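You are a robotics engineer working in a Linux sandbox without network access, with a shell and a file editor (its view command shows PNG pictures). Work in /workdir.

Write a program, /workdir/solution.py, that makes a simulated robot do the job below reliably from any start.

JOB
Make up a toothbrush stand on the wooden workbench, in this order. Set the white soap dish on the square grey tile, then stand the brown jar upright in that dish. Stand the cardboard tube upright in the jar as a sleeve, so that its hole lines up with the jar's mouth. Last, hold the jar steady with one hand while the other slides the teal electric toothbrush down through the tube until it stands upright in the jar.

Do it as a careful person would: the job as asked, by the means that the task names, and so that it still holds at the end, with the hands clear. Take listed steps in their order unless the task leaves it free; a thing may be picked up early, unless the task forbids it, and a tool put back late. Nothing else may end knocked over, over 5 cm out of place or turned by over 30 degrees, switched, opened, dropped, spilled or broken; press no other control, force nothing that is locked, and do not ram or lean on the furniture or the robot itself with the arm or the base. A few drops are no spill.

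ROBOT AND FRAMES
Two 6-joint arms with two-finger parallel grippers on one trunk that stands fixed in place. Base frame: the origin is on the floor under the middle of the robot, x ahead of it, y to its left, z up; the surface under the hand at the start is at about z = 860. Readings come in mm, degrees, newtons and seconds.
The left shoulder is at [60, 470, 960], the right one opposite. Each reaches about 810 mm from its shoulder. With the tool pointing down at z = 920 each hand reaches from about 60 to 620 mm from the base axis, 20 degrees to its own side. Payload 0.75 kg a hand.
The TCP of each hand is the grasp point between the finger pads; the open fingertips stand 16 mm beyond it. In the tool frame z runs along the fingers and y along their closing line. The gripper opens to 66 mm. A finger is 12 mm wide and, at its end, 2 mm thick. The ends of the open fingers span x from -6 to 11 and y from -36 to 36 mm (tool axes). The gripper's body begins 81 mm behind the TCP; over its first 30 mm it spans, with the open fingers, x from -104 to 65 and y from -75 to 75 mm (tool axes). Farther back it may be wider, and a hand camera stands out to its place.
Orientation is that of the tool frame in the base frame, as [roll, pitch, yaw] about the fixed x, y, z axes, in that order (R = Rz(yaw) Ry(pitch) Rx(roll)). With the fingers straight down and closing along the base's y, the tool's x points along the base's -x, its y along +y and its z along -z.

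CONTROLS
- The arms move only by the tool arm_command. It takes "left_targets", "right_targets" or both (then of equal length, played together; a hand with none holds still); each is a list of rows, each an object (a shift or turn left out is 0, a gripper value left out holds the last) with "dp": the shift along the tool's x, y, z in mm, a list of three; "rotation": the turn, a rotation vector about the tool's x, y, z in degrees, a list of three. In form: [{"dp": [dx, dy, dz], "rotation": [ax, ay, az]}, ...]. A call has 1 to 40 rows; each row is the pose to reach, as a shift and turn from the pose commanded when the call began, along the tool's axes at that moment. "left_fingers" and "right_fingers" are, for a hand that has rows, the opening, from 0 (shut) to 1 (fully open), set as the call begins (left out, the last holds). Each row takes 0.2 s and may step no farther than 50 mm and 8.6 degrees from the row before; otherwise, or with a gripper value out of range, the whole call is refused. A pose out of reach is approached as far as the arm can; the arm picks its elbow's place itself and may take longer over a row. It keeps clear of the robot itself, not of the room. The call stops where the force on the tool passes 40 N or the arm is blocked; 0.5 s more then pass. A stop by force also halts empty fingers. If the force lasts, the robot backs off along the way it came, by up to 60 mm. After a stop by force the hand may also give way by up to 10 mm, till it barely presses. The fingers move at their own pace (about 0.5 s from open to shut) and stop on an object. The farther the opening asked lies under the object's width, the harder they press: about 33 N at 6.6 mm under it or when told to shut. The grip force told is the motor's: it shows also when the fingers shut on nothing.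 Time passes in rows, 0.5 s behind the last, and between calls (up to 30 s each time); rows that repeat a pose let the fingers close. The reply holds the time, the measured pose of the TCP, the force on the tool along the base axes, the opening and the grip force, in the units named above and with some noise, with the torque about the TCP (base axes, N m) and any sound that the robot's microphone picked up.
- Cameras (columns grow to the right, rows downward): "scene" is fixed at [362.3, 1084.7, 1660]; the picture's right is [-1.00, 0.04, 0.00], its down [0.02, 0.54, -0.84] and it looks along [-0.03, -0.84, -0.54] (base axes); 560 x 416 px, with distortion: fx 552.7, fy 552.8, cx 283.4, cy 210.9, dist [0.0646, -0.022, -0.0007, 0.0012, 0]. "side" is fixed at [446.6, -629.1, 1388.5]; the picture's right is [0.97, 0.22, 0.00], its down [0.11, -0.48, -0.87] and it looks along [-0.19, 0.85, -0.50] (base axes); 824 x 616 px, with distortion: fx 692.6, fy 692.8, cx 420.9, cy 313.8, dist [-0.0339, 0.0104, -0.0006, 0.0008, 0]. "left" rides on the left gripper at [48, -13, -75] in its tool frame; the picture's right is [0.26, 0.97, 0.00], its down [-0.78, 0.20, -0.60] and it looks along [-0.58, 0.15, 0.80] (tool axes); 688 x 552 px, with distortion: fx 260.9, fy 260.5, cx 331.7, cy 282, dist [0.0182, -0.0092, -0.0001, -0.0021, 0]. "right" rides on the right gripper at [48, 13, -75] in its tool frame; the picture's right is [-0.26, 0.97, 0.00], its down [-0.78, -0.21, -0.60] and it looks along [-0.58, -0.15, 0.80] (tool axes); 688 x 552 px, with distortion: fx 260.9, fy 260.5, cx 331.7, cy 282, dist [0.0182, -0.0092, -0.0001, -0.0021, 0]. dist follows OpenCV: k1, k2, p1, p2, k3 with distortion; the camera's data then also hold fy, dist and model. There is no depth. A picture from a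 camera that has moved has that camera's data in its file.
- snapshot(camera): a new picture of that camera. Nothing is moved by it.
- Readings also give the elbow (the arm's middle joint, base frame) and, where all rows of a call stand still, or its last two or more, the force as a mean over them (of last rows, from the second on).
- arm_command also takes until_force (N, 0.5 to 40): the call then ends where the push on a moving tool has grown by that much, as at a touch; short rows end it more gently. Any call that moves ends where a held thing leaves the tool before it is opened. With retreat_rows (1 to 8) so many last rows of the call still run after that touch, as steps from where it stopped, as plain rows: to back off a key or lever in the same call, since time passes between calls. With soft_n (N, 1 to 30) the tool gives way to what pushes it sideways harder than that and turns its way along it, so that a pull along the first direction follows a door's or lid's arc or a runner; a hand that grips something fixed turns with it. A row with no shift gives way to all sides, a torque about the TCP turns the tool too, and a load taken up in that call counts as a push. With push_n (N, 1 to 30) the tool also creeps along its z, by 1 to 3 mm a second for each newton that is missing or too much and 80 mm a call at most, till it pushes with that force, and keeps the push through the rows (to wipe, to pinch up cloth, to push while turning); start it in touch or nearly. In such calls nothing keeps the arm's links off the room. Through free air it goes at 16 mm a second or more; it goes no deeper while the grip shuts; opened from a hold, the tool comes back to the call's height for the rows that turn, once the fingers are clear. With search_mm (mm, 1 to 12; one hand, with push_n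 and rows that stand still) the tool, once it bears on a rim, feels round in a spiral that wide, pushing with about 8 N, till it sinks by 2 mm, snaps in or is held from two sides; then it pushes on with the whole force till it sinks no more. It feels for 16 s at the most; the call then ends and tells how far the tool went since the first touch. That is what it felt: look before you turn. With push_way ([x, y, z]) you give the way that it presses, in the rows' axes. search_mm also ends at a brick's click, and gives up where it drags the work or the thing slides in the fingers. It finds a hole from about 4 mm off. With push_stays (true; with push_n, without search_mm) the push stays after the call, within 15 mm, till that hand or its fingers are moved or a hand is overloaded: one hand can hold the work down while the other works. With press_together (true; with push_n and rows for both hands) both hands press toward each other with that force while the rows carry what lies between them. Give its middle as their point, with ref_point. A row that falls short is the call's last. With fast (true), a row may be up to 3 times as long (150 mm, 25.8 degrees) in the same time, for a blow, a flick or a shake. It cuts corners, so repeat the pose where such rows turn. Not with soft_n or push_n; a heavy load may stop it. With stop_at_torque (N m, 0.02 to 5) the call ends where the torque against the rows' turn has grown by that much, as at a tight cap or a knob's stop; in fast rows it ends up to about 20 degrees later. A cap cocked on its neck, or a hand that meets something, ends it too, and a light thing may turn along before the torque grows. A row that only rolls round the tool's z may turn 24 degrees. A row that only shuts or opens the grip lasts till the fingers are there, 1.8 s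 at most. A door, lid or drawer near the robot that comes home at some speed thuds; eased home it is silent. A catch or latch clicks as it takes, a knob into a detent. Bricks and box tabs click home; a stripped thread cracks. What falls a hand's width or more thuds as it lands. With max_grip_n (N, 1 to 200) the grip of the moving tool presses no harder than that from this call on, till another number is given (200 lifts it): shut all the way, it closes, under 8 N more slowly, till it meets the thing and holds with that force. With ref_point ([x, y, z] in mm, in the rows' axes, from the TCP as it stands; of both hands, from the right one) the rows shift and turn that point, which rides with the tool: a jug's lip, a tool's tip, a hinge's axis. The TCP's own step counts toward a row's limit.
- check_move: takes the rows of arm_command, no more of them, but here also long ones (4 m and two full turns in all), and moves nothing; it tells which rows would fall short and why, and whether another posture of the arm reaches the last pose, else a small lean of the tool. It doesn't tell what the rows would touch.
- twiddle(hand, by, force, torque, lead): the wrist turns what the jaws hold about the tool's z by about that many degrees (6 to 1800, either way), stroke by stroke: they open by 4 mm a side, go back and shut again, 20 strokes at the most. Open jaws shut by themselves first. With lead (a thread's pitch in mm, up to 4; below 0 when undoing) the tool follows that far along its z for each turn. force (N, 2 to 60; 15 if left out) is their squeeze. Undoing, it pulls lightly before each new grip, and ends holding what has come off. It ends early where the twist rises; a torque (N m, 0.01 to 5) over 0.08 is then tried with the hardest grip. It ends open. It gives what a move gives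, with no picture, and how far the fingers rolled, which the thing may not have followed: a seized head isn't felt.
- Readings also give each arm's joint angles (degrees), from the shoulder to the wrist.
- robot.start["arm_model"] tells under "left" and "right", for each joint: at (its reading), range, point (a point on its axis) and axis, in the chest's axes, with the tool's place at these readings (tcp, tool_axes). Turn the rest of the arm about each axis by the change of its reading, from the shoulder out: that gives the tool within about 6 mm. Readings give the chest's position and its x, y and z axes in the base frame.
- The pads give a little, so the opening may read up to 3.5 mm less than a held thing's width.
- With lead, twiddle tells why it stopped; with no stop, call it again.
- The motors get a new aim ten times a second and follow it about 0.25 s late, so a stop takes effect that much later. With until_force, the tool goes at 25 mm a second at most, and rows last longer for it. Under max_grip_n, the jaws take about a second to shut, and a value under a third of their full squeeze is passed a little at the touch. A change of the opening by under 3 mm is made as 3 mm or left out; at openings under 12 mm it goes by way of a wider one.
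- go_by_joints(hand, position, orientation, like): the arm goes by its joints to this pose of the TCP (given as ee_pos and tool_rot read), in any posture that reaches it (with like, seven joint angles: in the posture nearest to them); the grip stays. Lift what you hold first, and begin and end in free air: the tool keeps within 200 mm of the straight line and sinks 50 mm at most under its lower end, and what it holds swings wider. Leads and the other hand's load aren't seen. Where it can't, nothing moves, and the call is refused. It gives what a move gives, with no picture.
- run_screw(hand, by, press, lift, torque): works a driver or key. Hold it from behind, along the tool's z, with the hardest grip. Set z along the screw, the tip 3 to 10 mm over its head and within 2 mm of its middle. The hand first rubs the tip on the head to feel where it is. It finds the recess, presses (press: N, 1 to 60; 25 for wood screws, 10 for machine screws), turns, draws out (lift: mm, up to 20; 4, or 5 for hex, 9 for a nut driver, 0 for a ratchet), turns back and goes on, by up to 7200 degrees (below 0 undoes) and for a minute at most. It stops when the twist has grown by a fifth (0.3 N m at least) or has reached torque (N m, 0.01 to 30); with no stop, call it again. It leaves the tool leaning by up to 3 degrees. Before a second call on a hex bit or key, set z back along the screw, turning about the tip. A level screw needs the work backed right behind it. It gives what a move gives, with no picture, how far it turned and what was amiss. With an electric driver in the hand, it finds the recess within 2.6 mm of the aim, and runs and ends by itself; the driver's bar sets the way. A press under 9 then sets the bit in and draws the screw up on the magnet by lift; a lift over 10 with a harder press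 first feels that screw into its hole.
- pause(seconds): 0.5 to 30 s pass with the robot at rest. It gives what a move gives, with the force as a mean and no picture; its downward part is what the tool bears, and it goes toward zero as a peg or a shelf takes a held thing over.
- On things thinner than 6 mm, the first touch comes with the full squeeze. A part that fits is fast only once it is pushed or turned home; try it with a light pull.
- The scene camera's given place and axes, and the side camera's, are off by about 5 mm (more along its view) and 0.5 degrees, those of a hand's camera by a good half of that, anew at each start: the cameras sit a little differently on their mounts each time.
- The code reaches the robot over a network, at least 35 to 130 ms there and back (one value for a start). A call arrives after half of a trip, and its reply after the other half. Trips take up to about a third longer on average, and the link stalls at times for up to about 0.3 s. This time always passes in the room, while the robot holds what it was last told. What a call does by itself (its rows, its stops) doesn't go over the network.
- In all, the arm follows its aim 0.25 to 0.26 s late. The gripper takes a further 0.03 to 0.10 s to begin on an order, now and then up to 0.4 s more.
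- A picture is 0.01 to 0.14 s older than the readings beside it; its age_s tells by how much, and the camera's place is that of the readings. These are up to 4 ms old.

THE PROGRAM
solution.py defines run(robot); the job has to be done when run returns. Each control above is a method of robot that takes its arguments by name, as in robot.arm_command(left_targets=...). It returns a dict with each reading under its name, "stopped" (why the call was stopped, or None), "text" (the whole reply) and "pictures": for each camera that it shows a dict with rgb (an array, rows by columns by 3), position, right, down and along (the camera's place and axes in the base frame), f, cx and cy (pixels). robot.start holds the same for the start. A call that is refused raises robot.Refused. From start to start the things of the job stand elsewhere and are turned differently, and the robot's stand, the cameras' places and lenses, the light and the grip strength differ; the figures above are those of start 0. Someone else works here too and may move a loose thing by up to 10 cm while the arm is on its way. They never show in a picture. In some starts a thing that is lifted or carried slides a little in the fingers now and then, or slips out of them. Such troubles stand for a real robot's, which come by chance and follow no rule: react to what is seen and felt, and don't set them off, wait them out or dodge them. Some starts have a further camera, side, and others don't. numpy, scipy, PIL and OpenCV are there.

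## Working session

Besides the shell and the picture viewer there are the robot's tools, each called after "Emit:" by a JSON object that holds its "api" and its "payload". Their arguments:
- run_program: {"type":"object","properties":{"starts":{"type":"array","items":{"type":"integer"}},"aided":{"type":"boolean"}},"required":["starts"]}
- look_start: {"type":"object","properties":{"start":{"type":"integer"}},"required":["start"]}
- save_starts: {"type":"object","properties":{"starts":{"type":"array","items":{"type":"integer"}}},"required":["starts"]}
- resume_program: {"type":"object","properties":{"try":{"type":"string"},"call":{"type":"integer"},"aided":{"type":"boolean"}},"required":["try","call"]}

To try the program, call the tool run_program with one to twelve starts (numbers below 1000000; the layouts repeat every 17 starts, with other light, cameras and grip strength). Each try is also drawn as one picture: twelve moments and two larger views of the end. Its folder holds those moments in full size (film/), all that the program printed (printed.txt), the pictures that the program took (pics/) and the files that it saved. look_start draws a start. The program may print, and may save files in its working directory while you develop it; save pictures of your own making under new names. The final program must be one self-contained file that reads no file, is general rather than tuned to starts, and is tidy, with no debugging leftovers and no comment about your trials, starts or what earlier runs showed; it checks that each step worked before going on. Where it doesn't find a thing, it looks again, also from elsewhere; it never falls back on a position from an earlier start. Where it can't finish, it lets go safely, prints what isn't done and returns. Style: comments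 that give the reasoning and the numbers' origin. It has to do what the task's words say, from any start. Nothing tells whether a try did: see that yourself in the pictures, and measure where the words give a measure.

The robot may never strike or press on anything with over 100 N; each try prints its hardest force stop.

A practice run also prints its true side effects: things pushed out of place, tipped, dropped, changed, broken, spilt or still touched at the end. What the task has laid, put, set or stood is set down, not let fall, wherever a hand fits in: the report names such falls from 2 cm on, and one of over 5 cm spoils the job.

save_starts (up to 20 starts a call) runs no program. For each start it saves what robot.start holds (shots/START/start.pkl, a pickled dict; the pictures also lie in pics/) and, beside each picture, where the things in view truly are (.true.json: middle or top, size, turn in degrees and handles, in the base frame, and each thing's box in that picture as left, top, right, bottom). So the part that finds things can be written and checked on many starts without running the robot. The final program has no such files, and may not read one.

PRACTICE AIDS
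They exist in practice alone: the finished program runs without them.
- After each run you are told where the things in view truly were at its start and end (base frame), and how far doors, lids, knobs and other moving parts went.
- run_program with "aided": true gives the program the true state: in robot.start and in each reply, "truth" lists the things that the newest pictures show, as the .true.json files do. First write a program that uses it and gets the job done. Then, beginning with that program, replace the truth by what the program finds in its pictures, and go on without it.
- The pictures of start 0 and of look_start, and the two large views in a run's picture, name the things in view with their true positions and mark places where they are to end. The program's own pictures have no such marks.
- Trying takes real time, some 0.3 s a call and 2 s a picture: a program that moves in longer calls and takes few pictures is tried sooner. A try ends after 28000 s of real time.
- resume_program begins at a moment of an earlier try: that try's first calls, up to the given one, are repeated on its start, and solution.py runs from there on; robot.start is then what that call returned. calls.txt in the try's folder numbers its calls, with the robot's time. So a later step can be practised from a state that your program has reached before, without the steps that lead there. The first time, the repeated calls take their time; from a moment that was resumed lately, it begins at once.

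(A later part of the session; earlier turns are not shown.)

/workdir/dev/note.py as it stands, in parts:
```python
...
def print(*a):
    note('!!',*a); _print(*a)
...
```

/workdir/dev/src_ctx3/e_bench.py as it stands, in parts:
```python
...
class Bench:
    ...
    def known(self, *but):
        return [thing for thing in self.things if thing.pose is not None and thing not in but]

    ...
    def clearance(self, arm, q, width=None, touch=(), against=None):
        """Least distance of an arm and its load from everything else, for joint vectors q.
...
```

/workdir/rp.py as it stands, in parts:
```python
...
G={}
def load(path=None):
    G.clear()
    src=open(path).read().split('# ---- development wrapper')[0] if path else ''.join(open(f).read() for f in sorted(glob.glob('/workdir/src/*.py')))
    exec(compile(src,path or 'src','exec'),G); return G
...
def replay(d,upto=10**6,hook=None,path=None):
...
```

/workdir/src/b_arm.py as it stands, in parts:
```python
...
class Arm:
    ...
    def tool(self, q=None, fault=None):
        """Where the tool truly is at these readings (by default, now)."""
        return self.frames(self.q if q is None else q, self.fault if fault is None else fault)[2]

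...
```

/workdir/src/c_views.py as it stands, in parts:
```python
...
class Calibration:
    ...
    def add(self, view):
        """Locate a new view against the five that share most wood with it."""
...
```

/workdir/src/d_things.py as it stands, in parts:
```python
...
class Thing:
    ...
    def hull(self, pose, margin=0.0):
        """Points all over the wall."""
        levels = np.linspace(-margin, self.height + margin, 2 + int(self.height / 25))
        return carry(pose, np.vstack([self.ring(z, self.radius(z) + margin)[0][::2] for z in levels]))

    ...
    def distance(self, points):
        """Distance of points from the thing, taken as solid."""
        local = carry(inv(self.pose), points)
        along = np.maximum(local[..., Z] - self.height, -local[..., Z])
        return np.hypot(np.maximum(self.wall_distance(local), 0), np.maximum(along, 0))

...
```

```bash
cd /workdir && cat runs/014_start54/notes.txt | cut -c1-210; tail -n1 runs/014*/notes.txt; for d in runs/014*; do ls $d/pics | grep -c side; done
```

```text
#31 search tile [96.2 31.5 23.4] 0.96 [313.2 116.7 864. ] 0 ('T', [316, 115, 864, 0])
#31 search dish [92.2 29.6 25.7] 0.92 [318.  -90.1 870.5] 0 ('T', [320, -92, 871, 0])
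#31 search jar [87.8 46.2 39.4] 0.88 [431.8 -78.9 897.5] 0 ('T', [434, -81, 897, 0])
#31 search brush [87.3 52.6 31.6] 0.87 [482.5 257.1 971. ] 0 ('T', [486, 255, 971, 0])
#31 search tube [69.9 69.9 54.3] 0.7 [372.  272.4 880.6] 89 ('T', [375, 270, 880, 90])
#31 plan dish 0.8 right 21 [[62, 12, 113, -10, 35, 155], [68, 42, 62, 2, 56, 125]]
#31 watch 2.8 [ 97.3  -7.4 121.8 -43.3  64.5  98.6]
#38 review dish 0.09 0.1 258 [-0.7 -1.2]
#38 search dish [87.6 48.7 31.5] 0.88 [284.9 -44.3 870.6] 0 ('T', [287, -46, 871, 0])
#38 !! Setback: the dish has been moved
#38 plan dish 0.9 right 21 [[70, 17, 106, -13, 39, -16], [66, 42, 61, 7, 58, -68]]
#38 watch 2.8 [ 19.2  -5.3 131.1  69.2  54.1  64.6]
#44 review dish 0.83 0.88 301 [-0.5  0.2]
#50 review dish 0.86 0.86 50 [0.1 0.4]
#52 at dish [-1.7  0.1 -0.9] [284.5 -44.1 870.8] ('T', [287, -46, 871, 0])
#58 load dish 3.1 0.86 [  1.2  -1.5 -12.4  -0.1   3.   -0.7] [284.6 -45.  874.6] ('T', [287, -47, 874, 3])
#60 !! Setback: the right arm stopped in row 6 (right hand): the held thing left the tool; the commanded pose is now the
#68 search dish [71.4 27.8 23. ] 0.88 [290.2 -31.9 872.7] 2 ('T', [293, -34, 873, 2])
#68 plan dish 0.8 right 21 [[69, 18, 104, -10, 37, -19], [66, 42, 61, 7, 58, -68]]
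#68 watch 2.8 [ 19.2  -5.3 131.1  69.2  54.1  64.7]
#75 review dish 0.9 0.89 297 [ 0.1 -0.1]
#81 review dish 0.86 0.86 50 [-0.1  0.4]
#82 at dish [ 0.1 -0.6 -0.7] [290.3 -31.8 872.8] ('T', [293, -34, 873, 2])
#88 load dish 3.1 0.84 [-0.9 -0.2  0.4 -0.3  0.5 -0.2] [290.8 -32.2 892.5] ('T', [294, -34, 892, 2])
#98 load dish 3.1 0.9 [ 0.3  0.6 -0.4  0.8 -0.1 -0.2] [313.  116.6 886.5] ('T', [316, 114, 887, 0])
#98 review tile 0.83 0.92 120 [-0.  1.]
#98 miss [-0.  -0.1] 0.9 [313.  116.9 864. ] ('T', [316, 116, 864, 0])
#103 down dish 6.0 [ 0.1  0.5 -0.7] 3.1
#104 down dish -1.0 [0.2 0.3 1.6] 3.1
#111 stands dish 0.89 [ 0.2 -0.6  0.1  0.1  0.2 -0.1] [313.3 116.3 878.6] ('T', [316, 115, 879, 0])
#117 plan jar 0.4 right 48 [[61, 29, 94, -62, 48, 101], [77, 42, 68, -51, 45, 76]]
#117 watch 2.1 [ 30.7 -15.9 112.8  23.5  68.9 -66.6]
#124 review jar 0.84 0.85 330 [-0.2  0. ]
#130 review jar 0.72 0.71 43 [0.2 0.1]
#131 at jar [ 0.2 -0.5  0.3] [431.6 -78.9 897.5] ('T', [434, -81, 897, 0])
#137 load jar 60.8 0.91 [-1.4 -0.4 -0.6  0.1  0.9  0. ] [430.5 -78.8 915.9] ('T', [433, -81, 916, 0])
#147 load jar 60.1 0.89 [-0.3  0.2  0.3  0.5 -0.6 -0.1] [313.4 116.2 936.9] ('T', [317, 114, 937, 1])
#147 review dish 0.8 0.87 211 [0.4 0.1]
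#147 miss [0.2 0.4] 0.9 [313.5 116.3 878.5] ('T', [316, 115, 879, 0])
#150 down jar 6.0 [ 0.1  0.2 -0.8] 60.1
#151 down jar -1.0 [-0.9  0.7  1.1] 60.1
#158 stands jar 0.83 [-1.7  1.   0.2  0.3  1.  -0. ] [312.5 117.1 909.7] ('T', [316, 115, 909, 0])
#164 plan tube 1.5 left 45 [[58, -3, 144, -76, 36, -60], [74, 8, 109, -51, 57, 98]]
#164 watch 2.5 [ 37.4   9.7  78.8  36.1  77.1 -70.9]
#171 review tube 0.67 0.75 339 [-0.2 -0.3]
#176 review tube 0.79 0.8 92 [-0.3 -0.4]
#177 at tube [ 0.4 -0.5  1. ] [371.6 271.8 880.5] ('T', [375, 270, 880, 90])
#183 load tube 39.7 0.83 [-0.7  0.8 -1.  -0.   0.1  0.7] [373.  270.1 901.2] ('T', [376, 268, 901, 90])
#193 load tube 39.7 0.91 [ 0.7 -0.7 -4.4 -0.2 -0.8 -0. ] [313.7 116.4 998. ] ('T', [317, 115, 998, 179])
#193 review jar 0.74 0.75 207 [-0.   0.2]
#193 miss [ 1.3 -1. ] 0.7 [312.9 117.1 909.6] ('T', [316, 115, 909, 0])
#195 down tube 57.0 [0.5 0.1 0.1] 39.7
#199 load tube 39.7 0.83 [ 0.3 -1.   0.1 -0.5 -0.1  0. ] [313.7 116.5 978.3] ('T', [316, 116, 979, 180])
#200 down tube 35.5 [ 0.3  0.1 -0.3] 39.7
#201 down tube 6.0 [-0.3 -0.8  1.2] 39.7
#202 down tube -1.0 [ 1.  -0.9  1. ] 39.7
#209 stands tube 0.76 [ 1.4 -0.2 -0.1  0.1 -0.3  0. ] [314.  116.9 921. ] ('T', [316, 115, 921, 180])
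#215 plan brush 0.2 left 61 [[46, 10, 118, -83, 47, -64], [75, 0, 127, -84, 44, -65]]
#215 watch 2.2 [ 51.3   5.1  88.1  27.2  57.1 -47.4]
#221 review brush 0.86 0.86 499 [-0.3 -0.2]
#227 review brush 0.85 0.85 125 [0. 0.]
#228 at brush [-0.3  0.4  0.7] [482.1 256.9 970.9] ('T', [486, 255, 971, 0])
#234 load brush 23.2 0.88 [-0.3  1.3 -1.7  0.8  0.2  0. ] [482.4 257.6 986.1] ('T', [486, 256, 987, 1])
#244 load brush 23.2 0.65 [ 0.3  0.1  0.2  0.   0.  -0. ] [ 314.2  116.1 1085.8] ('T', [317, 115, 1087, 0])
#244 review tube 0.7 0.77 151 [-0.4 -0.3]
#244 miss [0.6 0.2] 0.4 [313.5 116.7 921.1] ('T', [316, 115, 921, 180])
#244 steady 0.5 63 [  53.1   44.2   71.9   74.2   50.4 -102. ] 0.5
#249 review jar 0.76 0.74 138 [-0.2 -0.5]
#255 review jar 0.74 0.76 31 [ 0.2 -0.5]
#257 at jar [-0.2  0.   0.3] [312.8 117.  909.6] ('T', [316, 115, 909, 0])
#264 load brush 23.2 0.62 [-0.  -1.   1.  -0.7 -0.3 -0. ] [ 312.3  116.7 1087.9] ('T', [316, 115, 1088, 0])
#264 review tube 0.74 0.76 46 [ 0.1 -0. ]
#264 miss [-0.8 -1.4] 0.8 [313.6 116.7 921.1] ('T', [317, 115, 921, 180])
#269 down brush 76.0 [-0.3 -0.9  1. ] 23.2
#273 load brush 23.2 0.72 [-0.4  0.9  1.5  0.4  0.1 -0. ] [ 312.9  115.9 1065.6] ('T', [317, 114, 1064, 0])
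#274 down brush 45.0 [ 0.5 -0.6  0.8] 23.2
#275 down brush 6.0 [ 1.1 -0.8  1.1] 23.2
#276 down brush -1.0 [ 1.5 -0.4  2.4] 23.2
#286 stands jar 0.73 [ 0.2 -0.6 -0.  -0.  -0.3 -0. ] [312.8 116.4 909.6] ('T', [316, 115, 909, 0])
#286 stands tube 0.79 [-0.  -0.1 -0.1 -0.   0.1 -0. ] [313.6 116.5 921. ] ('T', [317, 115, 921, 180])
#286 stands brush 0.73 [ 0.1  0.3 -0.1  0.9  0.7 -0. ] [315.2 115.2 987.1] ('T', [319, 113, 987, 0])
#292 !! The toothbrush stand is made up.
#292 rss 638 cpu 63
==> runs/014_start49/notes.txt <==
#250 rss 597 cpu 60

==> runs/014_start50/notes.txt <==
#280 rss 646 cpu 65

==> runs/014_start51/notes.txt <==
#249 rss 579 cpu 56

==> runs/014_start52/notes.txt <==
#251 rss 583 cpu 56

==> runs/014_start53/notes.txt <==
#248 rss 596 cpu 60

==> runs/014_start54/notes.txt <==
#292 rss 638 cpu 63
54
62
52
52
54
60
```

View /workdir/runs/014_start54/film.png

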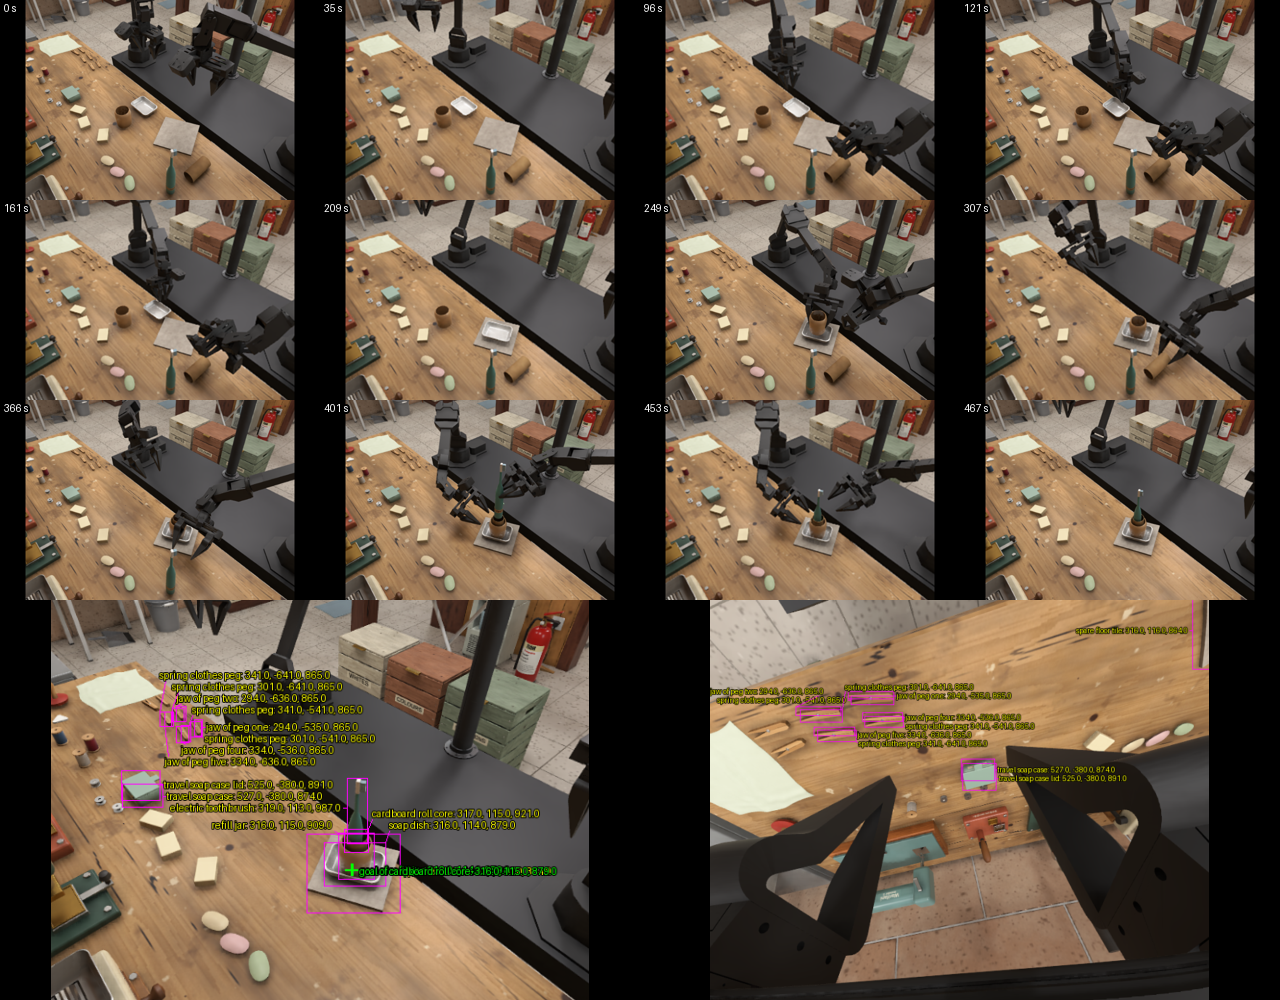

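Emit:
{"api": "save_starts", "payload": {"starts": [101,202,303,404,505,606,707,808,909,1010,11111,222222]}}

```text
shots/101: start.pkl, pics/000_scene.true.json, pics/000_right.true.json, pics/000_left.true.json, pics/000_side.true.json
shots/202: start.pkl, pics/000_scene.true.json, pics/000_right.true.json, pics/000_left.true.json, pics/000_side.true.json
shots/303: start.pkl, pics/000_scene.true.json, pics/000_right.true.json, pics/000_left.true.json, pics/000_side.true.json
shots/404: start.pkl, pics/000_scene.true.json, pics/000_right.true.json, pics/000_left.true.json, pics/000_side.true.json
shots/505: start.pkl, pics/000_scene.true.json, pics/000_right.true.json, pics/000_left.true.json, pics/000_side.true.json
shots/606: start.pkl, pics/000_scene.true.json, pics/000_right.true.json, pics/000_left.true.json, pics/000_side.true.json
shots/707: start.pkl, pics/000_scene.true.json, pics/000_right.true.json, pics/000_left.true.json, pics/000_side.true.json
shots/808: start.pkl, pics/000_scene.true.json, pics/000_right.true.json, pics/000_left.true.json, pics/000_side.true.json
shots/909: start.pkl, pics/000_scene.true.json, pics/000_right.true.json, pics/000_left.true.json, pics/000_side.true.json
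shots/1010: start.pkl, pics/000_scene.true.json, pics/000_right.true.json, pics/000_left.true.json, pics/000_side.true.json
shots/11111: start.pkl, pics/000_scene.true.json, pics/000_right.true.json, pics/000_left.true.json, pics/000_side.true.json
shots/222222: start.pkl, pics/000_scene.true.json, pics/000_right.true.json, pics/000_left.true.json, pics/000_side.true.json
```

```bash
cd /workdir && for d in shots/*; do echo -n "$(basename $d):$(ls $d/pics | grep -c 'side.png') "; done; echo; grep -h -E "!!|search|stands" runs/014_start50/notes.txt | cut -c1-170
```

```text
0:1 1:1 10:1 101:1 1010:1 11:1 11111:1 12:1 13:1 14:1 15:1 16:1 2:1 202:1 222222:1 3:1 303:1 4:1 404:1 5:1 505:1 6:1 606:1 7:1 707:1 8:1 808:1 9:1 909:1 
#31 search tile [97.8 25.1 25. ] 0.98 [405.2 101.4 864. ] 0 ('T', [404, 104, 864, 0])
#31 search dish [92.3 34.8 29.3] 0.92 [384.9 -96.8 870.5] 0 ('T', [384, -94, 871, 0])
#31 search jar [89.  32.2 29.5] 0.89 [501.9 -91.1 897.5] 0 ('T', [501, -88, 897, 0])
#31 search brush [90.3 27.7 25.5] 0.9 [526.1 146.3 970.9] 0 ('T', [525, 149, 971, 0])
#31 search tube [62.8 62.8 41.1] 0.63 [426.3 268.  880.6] 90 ('T', [425, 270, 880, 90])
#68 stands dish 0.88 [ 0.9  0.   0.4 -0.3 -0.1 -0.3] [406.  101.3 878.8] ('T', [405, 104, 879, 0])
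#80 search jar [84.2 55.1 42.7] 0.84 [529.  -38.3 897.5] 0 ('T', [528, -35, 897, 0])
#80 !! Setback: the jar has been moved
#123 stands jar 0.82 [ 0.9 -1.2  0.2 -0.6  0.1 -0. ] [407.1 100.5 909.7] ('T', [406, 104, 909, 0])
#190 stands tube 0.81 [-2.3 -1.   0.  -1.5  1.9 -0. ] [406.5 100.9 921.2] ('T', [407, 105, 921, 180])
#274 stands jar 0.67 [-0.5  0.6 -0.2  0.4  0.1  0. ] [399.4 100.4 909.5] ('T', [398, 103, 909, 0])
#274 stands tube 0.82 [-1.1 -1.2 -0.1 -0.1  0.5  0. ] [403.4 101.1 921.2] ('T', [403, 104, 921, 179])
#274 stands brush 0.85 [ 0.8 -0.3  0.  -0.1  0.2  0. ] [405.3 102.  987.3] ('T', [405, 105, 987, 0])
#280 !! The toothbrush stand is made up.
```

```bash
cd /workdir && tail -n 26 runs/014_start50/notes.txt | cut -c1-170; python - <<'E'
import pickle
L=pickle.load(open('/workdir/runs/014_start50/log.pkl','rb'))
for i,(n,k,r) in enumerate(L):
    if i>232:
        t={t['name']:t for t in r.get('truth',[])}
        print(i,n,{a:b for a,b in k.items() if 'targets' not in a},[a[0] for a in k if 'targets' in a],r.get('right_ee_pos'),r.get('right_gripper_width'),r.get('right_contact_force'),t.get('refill jar',{}).get('centre'))
E
```

```text
#223 load brush 22.9 0.72 [0.  0.3 0.3 0.5 0.1 0. ] [ 408.9  101.  1087.4] ('T', [408, 104, 1088, 0])
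#223 review tube 0.19 0.73 97 [-3.7 -1.2]
#223 miss [4.5 1.6] 0.7 [404.1 100.7 921.2] ('T', [404, 103, 921, 179])
#229 load brush 22.9 0.72 [-0.4  0.8 -0.2  0.8  0.1  0. ] [ 404.2  100.5 1086.9] ('T', [404, 104, 1087, 1])
#229 review tube 0.78 0.74 101 [-0.3  0.2]
#229 miss [0.3 1.2] 0.8 [403.9 100.9 921.2] ('T', [404, 103, 921, 179])
#229 steady 0.3 63 [ 70.5  43.4  74.  -83.6  35.8  98.7] 0.0
#234 review jar 0.62 0.69 193 [-0.5  0.6]
#240 review jar 0.74 0.7 32 [-0.7  0.2]
#242 at jar [ 0.3  0.5 -1.1] [399.8 100.  909.7] ('T', [399, 103, 909, 0])
#248 load brush 22.9 0.61 [-0.5 -2.1  0.4 -1.5  0.4 -0. ] [ 404.5  101.8 1087.3] ('T', [404, 105, 1088, 1])
#248 review tube 0.57 0.75 100 [0.1 1.2]
#248 miss [ 0.7 -3. ] 1.4 [404.  102.1 921.2] ('T', [403, 104, 922, 179])
#254 load brush 22.9 0.61 [-0.1 -0.  -0.5 -0.2  0.  -0. ] [ 404.3  102.8 1087.5] ('T', [404, 105, 1088, 0])
#254 review tube 0.75 0.78 99 [0.2 0.1]
#254 miss [0.9 0.2] 0.4 [404.  102.2 921.3] ('T', [403, 104, 922, 179])
#257 down brush 76.0 [0.8 0.  0.6] 22.9
#261 load brush 22.9 0.67 [-0.2 -0.1  0.3  0.   0.2  0. ] [ 405.   102.  1064.1] ('T', [405, 105, 1065, 0])
#262 down brush 45.0 [0.3 0.3 1.3] 22.9
#263 down brush 6.0 [0.8 0.  1. ] 22.9
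#264 down brush -1.0 [ 1.5 -0.4  1.2] 22.9
#274 stands jar 0.67 [-0.5  0.6 -0.2  0.4  0.1  0. ] [399.4 100.4 909.5] ('T', [398, 103, 909, 0])
#274 stands tube 0.82 [-1.1 -1.2 -0.1 -0.1  0.5  0. ] [403.4 101.1 921.2] ('T', [403, 104, 921, 179])
#274 stands brush 0.85 [ 0.8 -0.3  0.  -0.1  0.2  0. ] [405.3 102.  987.3] ('T', [405, 105, 987, 0])
#280 !! The toothbrush stand is made up.
#280 rss 646 cpu 65
233 snapshot {'camera': 'side'} [] None None None [399.0, 103.0, 909.0]
234 arm_command {} ['r'] [367.3, 95.1, 924.7] 66.0 [-8.2, -18.5, 3.6] [399.0, 103.0, 909.0]
235 arm_command {} ['r'] [364.2, 98.0, 924.7] 66.0 [-4.8, -18.7, 3.6] [399.0, 103.0, 909.0]
236 arm_command {} ['r'] [365.2, 94.8, 922.9] 66.0 [5.3, 21.5, -7.1] [399.0, 103.0, 909.0]
237 arm_command {} ['r'] [366.2, 95.4, 923.1] 66.0 [-6.8, -19.0, 3.0] [399.0, 103.0, 909.0]
238 arm_command {} ['r'] [366.2, 97.8, 926.5] 66.0 [0.6, -2.3, -8.2] [399.0, 103.0, 909.0]
239 snapshot {'camera': 'right'} [] None None None [399.0, 103.0, 909.0]
240 arm_command {} ['r'] [387.3, 107.0, 909.6] 66.0 [-8.1, -19.6, 3.6] [399.0, 103.0, 909.0]
241 arm_command {} ['r'] [387.2, 108.6, 911.4] 66.0 [-1.1, -1.7, -8.6] [399.0, 103.0, 909.0]
242 arm_command {'max_grip_n': 12, 'right_fingers': 0.0} ['r'] [387.9, 108.6, 912.5] 60.8 [1.3, 2.0, -3.7] [399.0, 103.0, 910.0]
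243 arm_command {} ['l'] [387.9, 108.6, 912.5] 60.8 [0.8, 1.5, -3.1] [399.0, 103.0, 910.0]
244 snapshot {'camera': 'left'} [] None None None [399.0, 103.0, 910.0]
245 snapshot {'camera': 'right'} [] None None None [399.0, 103.0, 910.0]
246 snapshot {'camera': 'scene'} [] None None None [399.0, 103.0, 910.0]
247 snapshot {'camera': 'side'} [] None None None [399.0, 103.0, 910.0]
248 arm_command {} ['l'] [387.9, 108.6, 912.5] 60.8 [1.4, 1.0, -1.8] [399.0, 103.0, 910.0]
249 arm_command {} ['l'] [387.9, 108.6, 912.5] 60.8 [1.5, 0.9, -2.9] [399.0, 103.0, 910.0]
250 snapshot {'camera': 'left'} [] None None None [399.0, 103.0, 910.0]
251 snapshot {'camera': 'right'} [] None None None [399.0, 103.0, 910.0]
252 snapshot {'camera': 'scene'} [] None None None [399.0, 103.0, 910.0]
253 snapshot {'camera': 'side'} [] None None None [399.0, 103.0, 910.0]
254 arm_command {} ['l'] [387.9, 108.6, 912.5] 60.8 [1.6, 1.7, -2.9] [399.0, 103.0, 910.0]
255 arm_command {} ['l'] [387.9, 108.6, 912.5] 60.8 [1.4, 0.9, -2.8] [399.0, 103.0, 910.0]
256 arm_command {} ['l'] [387.9, 108.6, 912.5] 60.8 [1.8, 1.4, -2.2] [399.0, 103.0, 910.0]
257 snapshot {'camera': 'left'} [] None None None [399.0, 103.0, 910.0]
258 snapshot {'camera': 'right'} [] None None None [399.0, 103.0, 910.0]
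259 snapshot {'camera': 'scene'} [] None None None [399.0, 103.0, 910.0]
260 snapshot {'camera': 'side'} [] None None None [399.0, 103.0, 910.0]
261 arm_command {} ['l'] [387.9, 108.6, 912.6] 60.8 [1.2, 2.0, -2.3] [399.0, 103.0, 910.0]
262 arm_command {} ['l'] [387.9, 108.6, 912.6] 60.8 [1.6, 1.6, -3.0] [399.0, 103.0, 910.0]
263 arm_command {} ['l'] [387.9, 108.6, 912.6] 60.8 [1.1, 2.7, -2.3] [399.0, 103.0, 910.0]
264 arm_command {} ['l'] [387.9, 108.6, 912.6] 60.8 [1.4, 1.6, -2.5] [399.0, 103.0, 910.0]
265 arm_command {'max_grip_n': 200, 'left_fingers': 0.9090909090909091} ['l'] [387.8, 108.5, 912.5] 60.8 [1.4, 1.5, -1.3] [398.0, 103.0, 910.0]
266 arm_command {} ['l'] [387.8, 108.5, 912.5] 60.8 [1.2, 2.7, -2.8] [398.0, 103.0, 910.0]
267 arm_command {} ['r'] [387.8, 108.5, 912.5] 60.8 [1.5, 2.4, -3.3] [398.0, 103.0, 910.0]
268 arm_command {'max_grip_n': 200, 'right_fingers': 1.0} ['r'] [387.8, 108.5, 912.5] 66.0 [0.6, 1.2, -8.2] [398.0, 103.0, 909.0]
269 arm_command {} ['r'] [333.9, 78.6, 945.4] 66.0 [6.7, 19.7, -5.3] [398.0, 103.0, 909.0]
270 snapshot {'camera': 'left'} [] None None None [398.0, 103.0, 909.0]
271 snapshot {'camera': 'right'} [] None None None [398.0, 103.0, 909.0]
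272 snapshot {'camera': 'scene'} [] None None None [398.0, 103.0, 909.0]
273 snapshot {'camera': 'side'} [] None None None [398.0, 103.0, 909.0]
274 arm_command {} ['l'] [333.6, 78.5, 945.6] 66.0 [6.8, 20.0, -6.9] [398.0, 103.0, 909.0]
275 arm_command {} ['r'] [258.3, -434.3, 1174.5] 66.0 [2.1, 1.9, -8.9] [398.0, 103.0, 909.0]
276 snapshot {'camera': 'left'} [] None None None [398.0, 103.0, 909.0]
277 snapshot {'camera': 'right'} [] None None None [398.0, 103.0, 909.0]
278 snapshot {'camera': 'scene'} [] None None None [398.0, 103.0, 909.0]
279 snapshot {'camera': 'side'} [] None None None [398.0, 103.0, 909.0]
```

```bash
cd /workdir && sed -n 32,52p runs/014_start50/notes.txt | cut -c1-170; python - <<'E'
import pickle
L=pickle.load(open('/workdir/runs/014_start50/log.pkl','rb'))
last=None
for i,(n,k,r) in enumerate(L):
    t={t['name']:t for t in r.get('truth',[])}
    c=(t.get('refill jar',{}).get('centre'),t.get('soap dish',{}).get('centre'))
    if 180<i<232 and n!='snapshot':
        print(i,{a:b for a,b in k.items() if 'targets' not in a},[(a[0],len(k[a])) for a in k if 'targets' in a],r.get('left_ee_pos'),r.get('right_ee_pos'),c)
E
```

```text
#115 down jar 6.0 [ 0.6 -1.3 -0.2] 62.3
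#116 down jar -1.0 [ 0.8 -0.2  1.1] 62.3
#123 stands jar 0.82 [ 0.9 -1.2  0.2 -0.6  0.1 -0. ] [407.1 100.5 909.7] ('T', [406, 104, 909, 0])
#129 plan tube 1.0 left 54 [[43, 2, 131, -50, 30, 84], [64, 17, 103, -66, 54, -76]]
#129 watch 2.6 [ 33.8  16.1  65.8  44.8  69.2 116.1]
#136 review tube 0.57 0.62 279 [-0.2 -0.5]
#139 review tube 0.7 0.73 88 [-0.4 -0.2]
#141 at tube [ 0.6  0.6 -0.1] [426.2 267.4 880.5] ('T', [425, 270, 880, 90])
#147 load tube 40.0 0.7 [-1.7 -0.6 -1.5  0.   0.2 -0.5] [427.  268.2 901. ] ('T', [426, 271, 901, 90])
#157 load tube 40.0 0.74 [  7.2 -48.4   8.1 -31.3  -4.6   0. ] [ 410.6   75.5 1001.3] ('T', [409, 79, 999, 151])
#157 review jar 0.68 0.68 163 [0.3 0.3]
#157 miss [  6.9 -48.6] 31.4 [407.2 100.9 909.6] ('T', [406, 104, 909, 0])
#166 load tube 40.0 0.92 [-0.   3.8 -1.2  2.6  0.2  0.1] [ 407.   102.3 1000.4] ('T', [406, 105, 1000, 177])
#166 review jar 0.65 0.65 124 [ 0.4 -0.5]
#166 miss [-0.6  3.4] 2.5 [407.3 100.8 909.6] ('T', [406, 104, 909, 0])
#172 load tube 40.0 0.92 [ 0.3 -0.6  0.1 -0.3 -0.2 -0. ] [ 407.3   99.9 1002. ] ('T', [406, 103, 1002, 180])
#172 review jar 0.66 0.67 125 [ 0.3 -0.4]
#172 miss [-0.  -1.1] 0.4 [407.4 100.7 909.7] ('T', [406, 104, 909, 0])
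#176 down tube 57.0 [-0.7 -1.   0.8] 40.0
#180 load tube 40.0 0.92 [-0.4  0.4 -0.2  0.1  0.1 -0.1] [406.5  99.8 978.9] ('T', [405, 102, 979, 180])
#181 down tube 35.5 [-0.8 -0.7  2.4] 40.0
181 {} [('l', 10)] [404.0, 115.0, 979.9] [426.5, -68.9, 1153.2] ([406.0, 104.0, 909.0], [405.0, 103.0, 879.0])
182 {} [('l', 8)] [405.7, 116.7, 972.2] [426.5, -68.9, 1153.2] ([406.0, 104.0, 909.0], [405.0, 103.0, 879.0])
183 {} [('l', 4)] [405.7, 116.7, 972.0] [426.5, -68.9, 1153.2] ([406.0, 104.0, 909.0], [405.0, 103.0, 879.0])
184 {'max_grip_n': 200, 'left_fingers': 0.9393939393939394} [('l', 5)] [405.3, 116.9, 971.9] [426.5, -68.9, 1153.2] ([406.0, 104.0, 909.0], [405.0, 103.0, 879.0])
185 {} [('l', 15)] [398.5, 145.9, 1034.1] [426.6, -68.9, 1153.2] ([406.0, 104.0, 909.0], [405.0, 103.0, 879.0])
190 {} [('l', 19)] [257.3, 434.0, 1173.2] [426.6, -68.9, 1153.3] ([406.0, 104.0, 909.0], [405.0, 103.0, 879.0])
191 {} [('r', 20)] [256.8, 434.9, 1173.3] [256.7, -434.1, 1174.4] ([406.0, 104.0, 909.0], [405.0, 103.0, 879.0])
196 {} [('r', 17)] [256.8, 434.9, 1173.3] [391.3, -61.7, 1080.6] ([406.0, 104.0, 909.0], [405.0, 103.0, 879.0])
197 {} [('l', 23)] [498.9, 221.1, 991.1] [390.9, -61.2, 1080.6] ([406.0, 104.0, 909.0], [405.0, 103.0, 879.0])
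202 {} [('l', 7)] [515.0, 184.0, 973.4] [390.9, -61.2, 1080.6] ([406.0, 104.0, 909.0], [405.0, 103.0, 879.0])
203 {} [('l', 4)] [516.3, 186.2, 973.5] [390.9, -61.2, 1080.6] ([406.0, 104.0, 909.0], [405.0, 103.0, 879.0])
204 {} [('l', 4)] [514.6, 183.2, 975.4] [390.9, -61.2, 1080.6] ([406.0, 104.0, 909.0], [405.0, 103.0, 879.0])
205 {} [('l', 4)] [515.7, 184.5, 974.3] [390.9, -61.2, 1080.6] ([406.0, 104.0, 909.0], [405.0, 103.0, 879.0])
206 {} [('l', 4)] [515.2, 184.0, 975.0] [390.9, -61.2, 1080.6] ([406.0, 104.0, 909.0], [405.0, 103.0, 879.0])
208 {} [('l', 13)] [525.6, 161.1, 966.2] [390.9, -61.2, 1080.6] ([406.0, 104.0, 909.0], [405.0, 103.0, 879.0])
209 {'max_grip_n': 25, 'left_fingers': 0.0} [('l', 5)] [526.0, 160.7, 965.0] [391.0, -61.2, 1080.5] ([406.0, 104.0, 909.0], [405.0, 103.0, 879.0])
210 {} [('l', 8)] [525.4, 160.6, 981.9] [391.0, -61.2, 1080.5] ([406.0, 104.0, 909.0], [405.0, 103.0, 879.0])
215 {} [('l', 11)] [407.5, 113.5, 1091.0] [391.0, -61.2, 1080.5] ([399.0, 103.0, 909.0], [405.0, 103.0, 879.0])
216 {} [('l', 5)] [406.8, 114.4, 1079.7] [391.0, -61.2, 1080.5] ([399.0, 103.0, 909.0], [405.0, 103.0, 879.0])
217 {} [('l', 4)] [407.4, 115.4, 1080.2] [391.0, -61.2, 1080.5] ([399.0, 103.0, 909.0], [405.0, 103.0, 879.0])
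218 {} [('l', 4)] [408.4, 114.3, 1081.6] [391.0, -61.2, 1080.5] ([399.0, 103.0, 909.0], [405.0, 103.0, 879.0])
223 {} [('l', 4)] [404.9, 114.7, 1082.2] [391.0, -61.2, 1080.5] ([399.0, 103.0, 909.0], [405.0, 103.0, 879.0])
224 {} [('l', 4)] [404.0, 114.5, 1081.1] [391.0, -61.2, 1080.5] ([399.0, 103.0, 909.0], [405.0, 103.0, 879.0])
229 {} [('r', 25)] [403.9, 114.5, 1081.1] [334.3, 74.9, 943.8] ([399.0, 103.0, 909.0], [405.0, 103.0, 879.0])
```

```bash
cd /workdir && cat > t31.py <<'E'
import rp,sys,builtins,numpy as np
builtins._T=lambda t:''
def hook(job,R,*a):
    if a[0]=='plan' and not hasattr(job,'p'):
        job.p=1; G=rp.G; old=G['Arm'].command
        def command(arm,aims,**o):
            if len(aims)>8 and arm.load:
                out=[]
                for th in job.known(arm.load):
                    d=th.distance(G['carry'](arm.tool(aims),arm.load.hull(arm.grip))).min()
                    out.append((th.name,round(d,1)))
                print(R.i+1,arm.load.name,len(aims),out,'all',job.clearance(arm,aims).min().round(1))
            old(arm,aims,**o)
        G['Arm'].command=command
job,R=rp.replay(sys.argv[1],hook=hook)
E
python t31.py runs/014_start50
```

```text
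52 dish 12 [('tile', np.float64(37.8)), ('jar', np.float64(16.9)), ('tube', np.float64(111.2)), ('brush', np.float64(56.2))] all 17.2
Setback: the jar has been moved
99 jar 11 [('tile', np.float64(27.8)), ('dish', np.float64(15.5)), ('tube', np.float64(119.1)), ('brush', np.float64(66.6))] all -4.7
147 tube 35 [('tile', np.float64(82.1)), ('dish', np.float64(84.1)), ('jar', np.float64(26.0)), ('brush', np.float64(92.5))] all 26.0
157 tube 19 [('tile', np.float64(88.7)), ('dish', np.float64(67.6)), ('jar', np.float64(9.5)), ('brush', np.float64(93.4))] all 9.8
175 tube 10 [('tile', np.float64(67.4)), ('dish', np.float64(46.3)), ('jar', np.float64(0.0)), ('brush', np.float64(94.9))] all 0.0
181 tube 10 [('tile', np.float64(16.4)), ('dish', np.float64(0.0)), ('jar', np.float64(0.0)), ('brush', np.float64(92.5))] all 0.0
215 brush 11 [('tile', np.float64(45.9)), ('dish', np.float64(47.3)), ('jar', np.float64(19.0)), ('tube', np.float64(8.2))] all 8.8
243 brush 12 [('tile', np.float64(114.9)), ('dish', np.float64(93.8)), ('jar', np.float64(35.6)), ('tube', np.float64(16.6))] all 16.7
256 brush 10 [('tile', np.float64(87.9)), ('dish', np.float64(66.8)), ('jar', np.float64(8.6)), ('tube', np.float64(0.0))] all 0.0
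261 brush 10 [('tile', np.float64(56.9)), ('dish', np.float64(35.9)), ('jar', np.float64(0.0)), ('tube', np.float64(0.0))] all 0.0
262 brush 12 [('tile', np.float64(18.0)), ('dish', np.float64(0.0)), ('jar', np.float64(0.0)), ('tube', np.float64(0.0))] all 0.0
```

```bash
cd /workdir && python - <<'E'
import glob,json
rows={}
for f in glob.glob('shots/*/pics/*.true.json'):
    T=json.load(open(f)); T=T if isinstance(T,list) else T.get('things',T)
    for t in T:
        if 'centre' in t and t['centre'][2]>855:
            rows.setdefault(t['name'],set()).add((tuple(t['centre']),tuple(t.get('size',()))))
for n,v in rows.items():
    c=min(v); print(n,len(v),c, min(x[0][1] for x in v), max(x[0][1] for x in v))
E
```

```text
soap dish 17 ((270.0, -57.0, 871.0), (110.0, 78.0, 22.0)) -252.0 -25.0
spare floor tile 17 ((301.0, 162.0, 864.0), (148.0, 148.0, 8.0)) 27.0 173.0
refill jar 17 ((351.0, -92.0, 897.0), (66.0, 63.0, 75.0)) -230.0 4.0
cardboard roll core 6 ((375.0, 170.0, 880.0), (42.0, 42.0, 90.0)) 170.0 320.0
electric toothbrush 17 ((373.0, 328.0, 971.0), (30.0, 29.0, 222.0)) 149.0 443.0
soap blank 18 ((537.0, -175.0, 869.0), (60.0, 40.0, 18.0)) -370.0 -25.0
soap end 18 ((571.0, 50.0, 865.0), (52.0, 31.0, 11.0)) -70.0 200.0
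scaled tap aerator 4 ((580.0, 200.0, 867.0), (24.0, 24.0, 14.0)) 200.0 350.0
travel soap case lid 7 ((525.0, -430.0, 891.0), ()) -430.0 -330.0
tap aerator 7 ((579.0, 280.0, 867.0), (24.0, 24.0, 14.0)) 240.0 430.0
travel soap case 4 ((527.0, -430.0, 874.0), (80.0, 58.0, 28.0)) -430.0 -330.0
bobbin 2 ((592.0, -420.0, 866.0), (21.0, 21.0, 11.0)) -420.0 -370.0
jaw of peg one 1 ((294.0, -485.0, 865.0), ()) -485.0 -485.0
spring clothes peg 5 ((301.0, -691.0, 865.0), (73.0, 7.0, 10.0)) -691.0 -491.0
jaw of peg four 1 ((334.0, -486.0, 865.0), ()) -486.0 -486.0
jaw of peg two 1 ((294.0, -586.0, 865.0), ()) -586.0 -586.0
jaw of peg five 1 ((334.0, -586.0, 865.0), ()) -586.0 -586.0
jaw of peg three 1 ((293.0, -686.0, 865.0), ()) -686.0 -686.0
jaw of peg six 1 ((333.0, -687.0, 865.0), ()) -687.0 -687.0
scaled shower rose 1 ((557.0, 530.0, 871.0), (70.0, 67.0, 23.0)) 530.0 530.0
```

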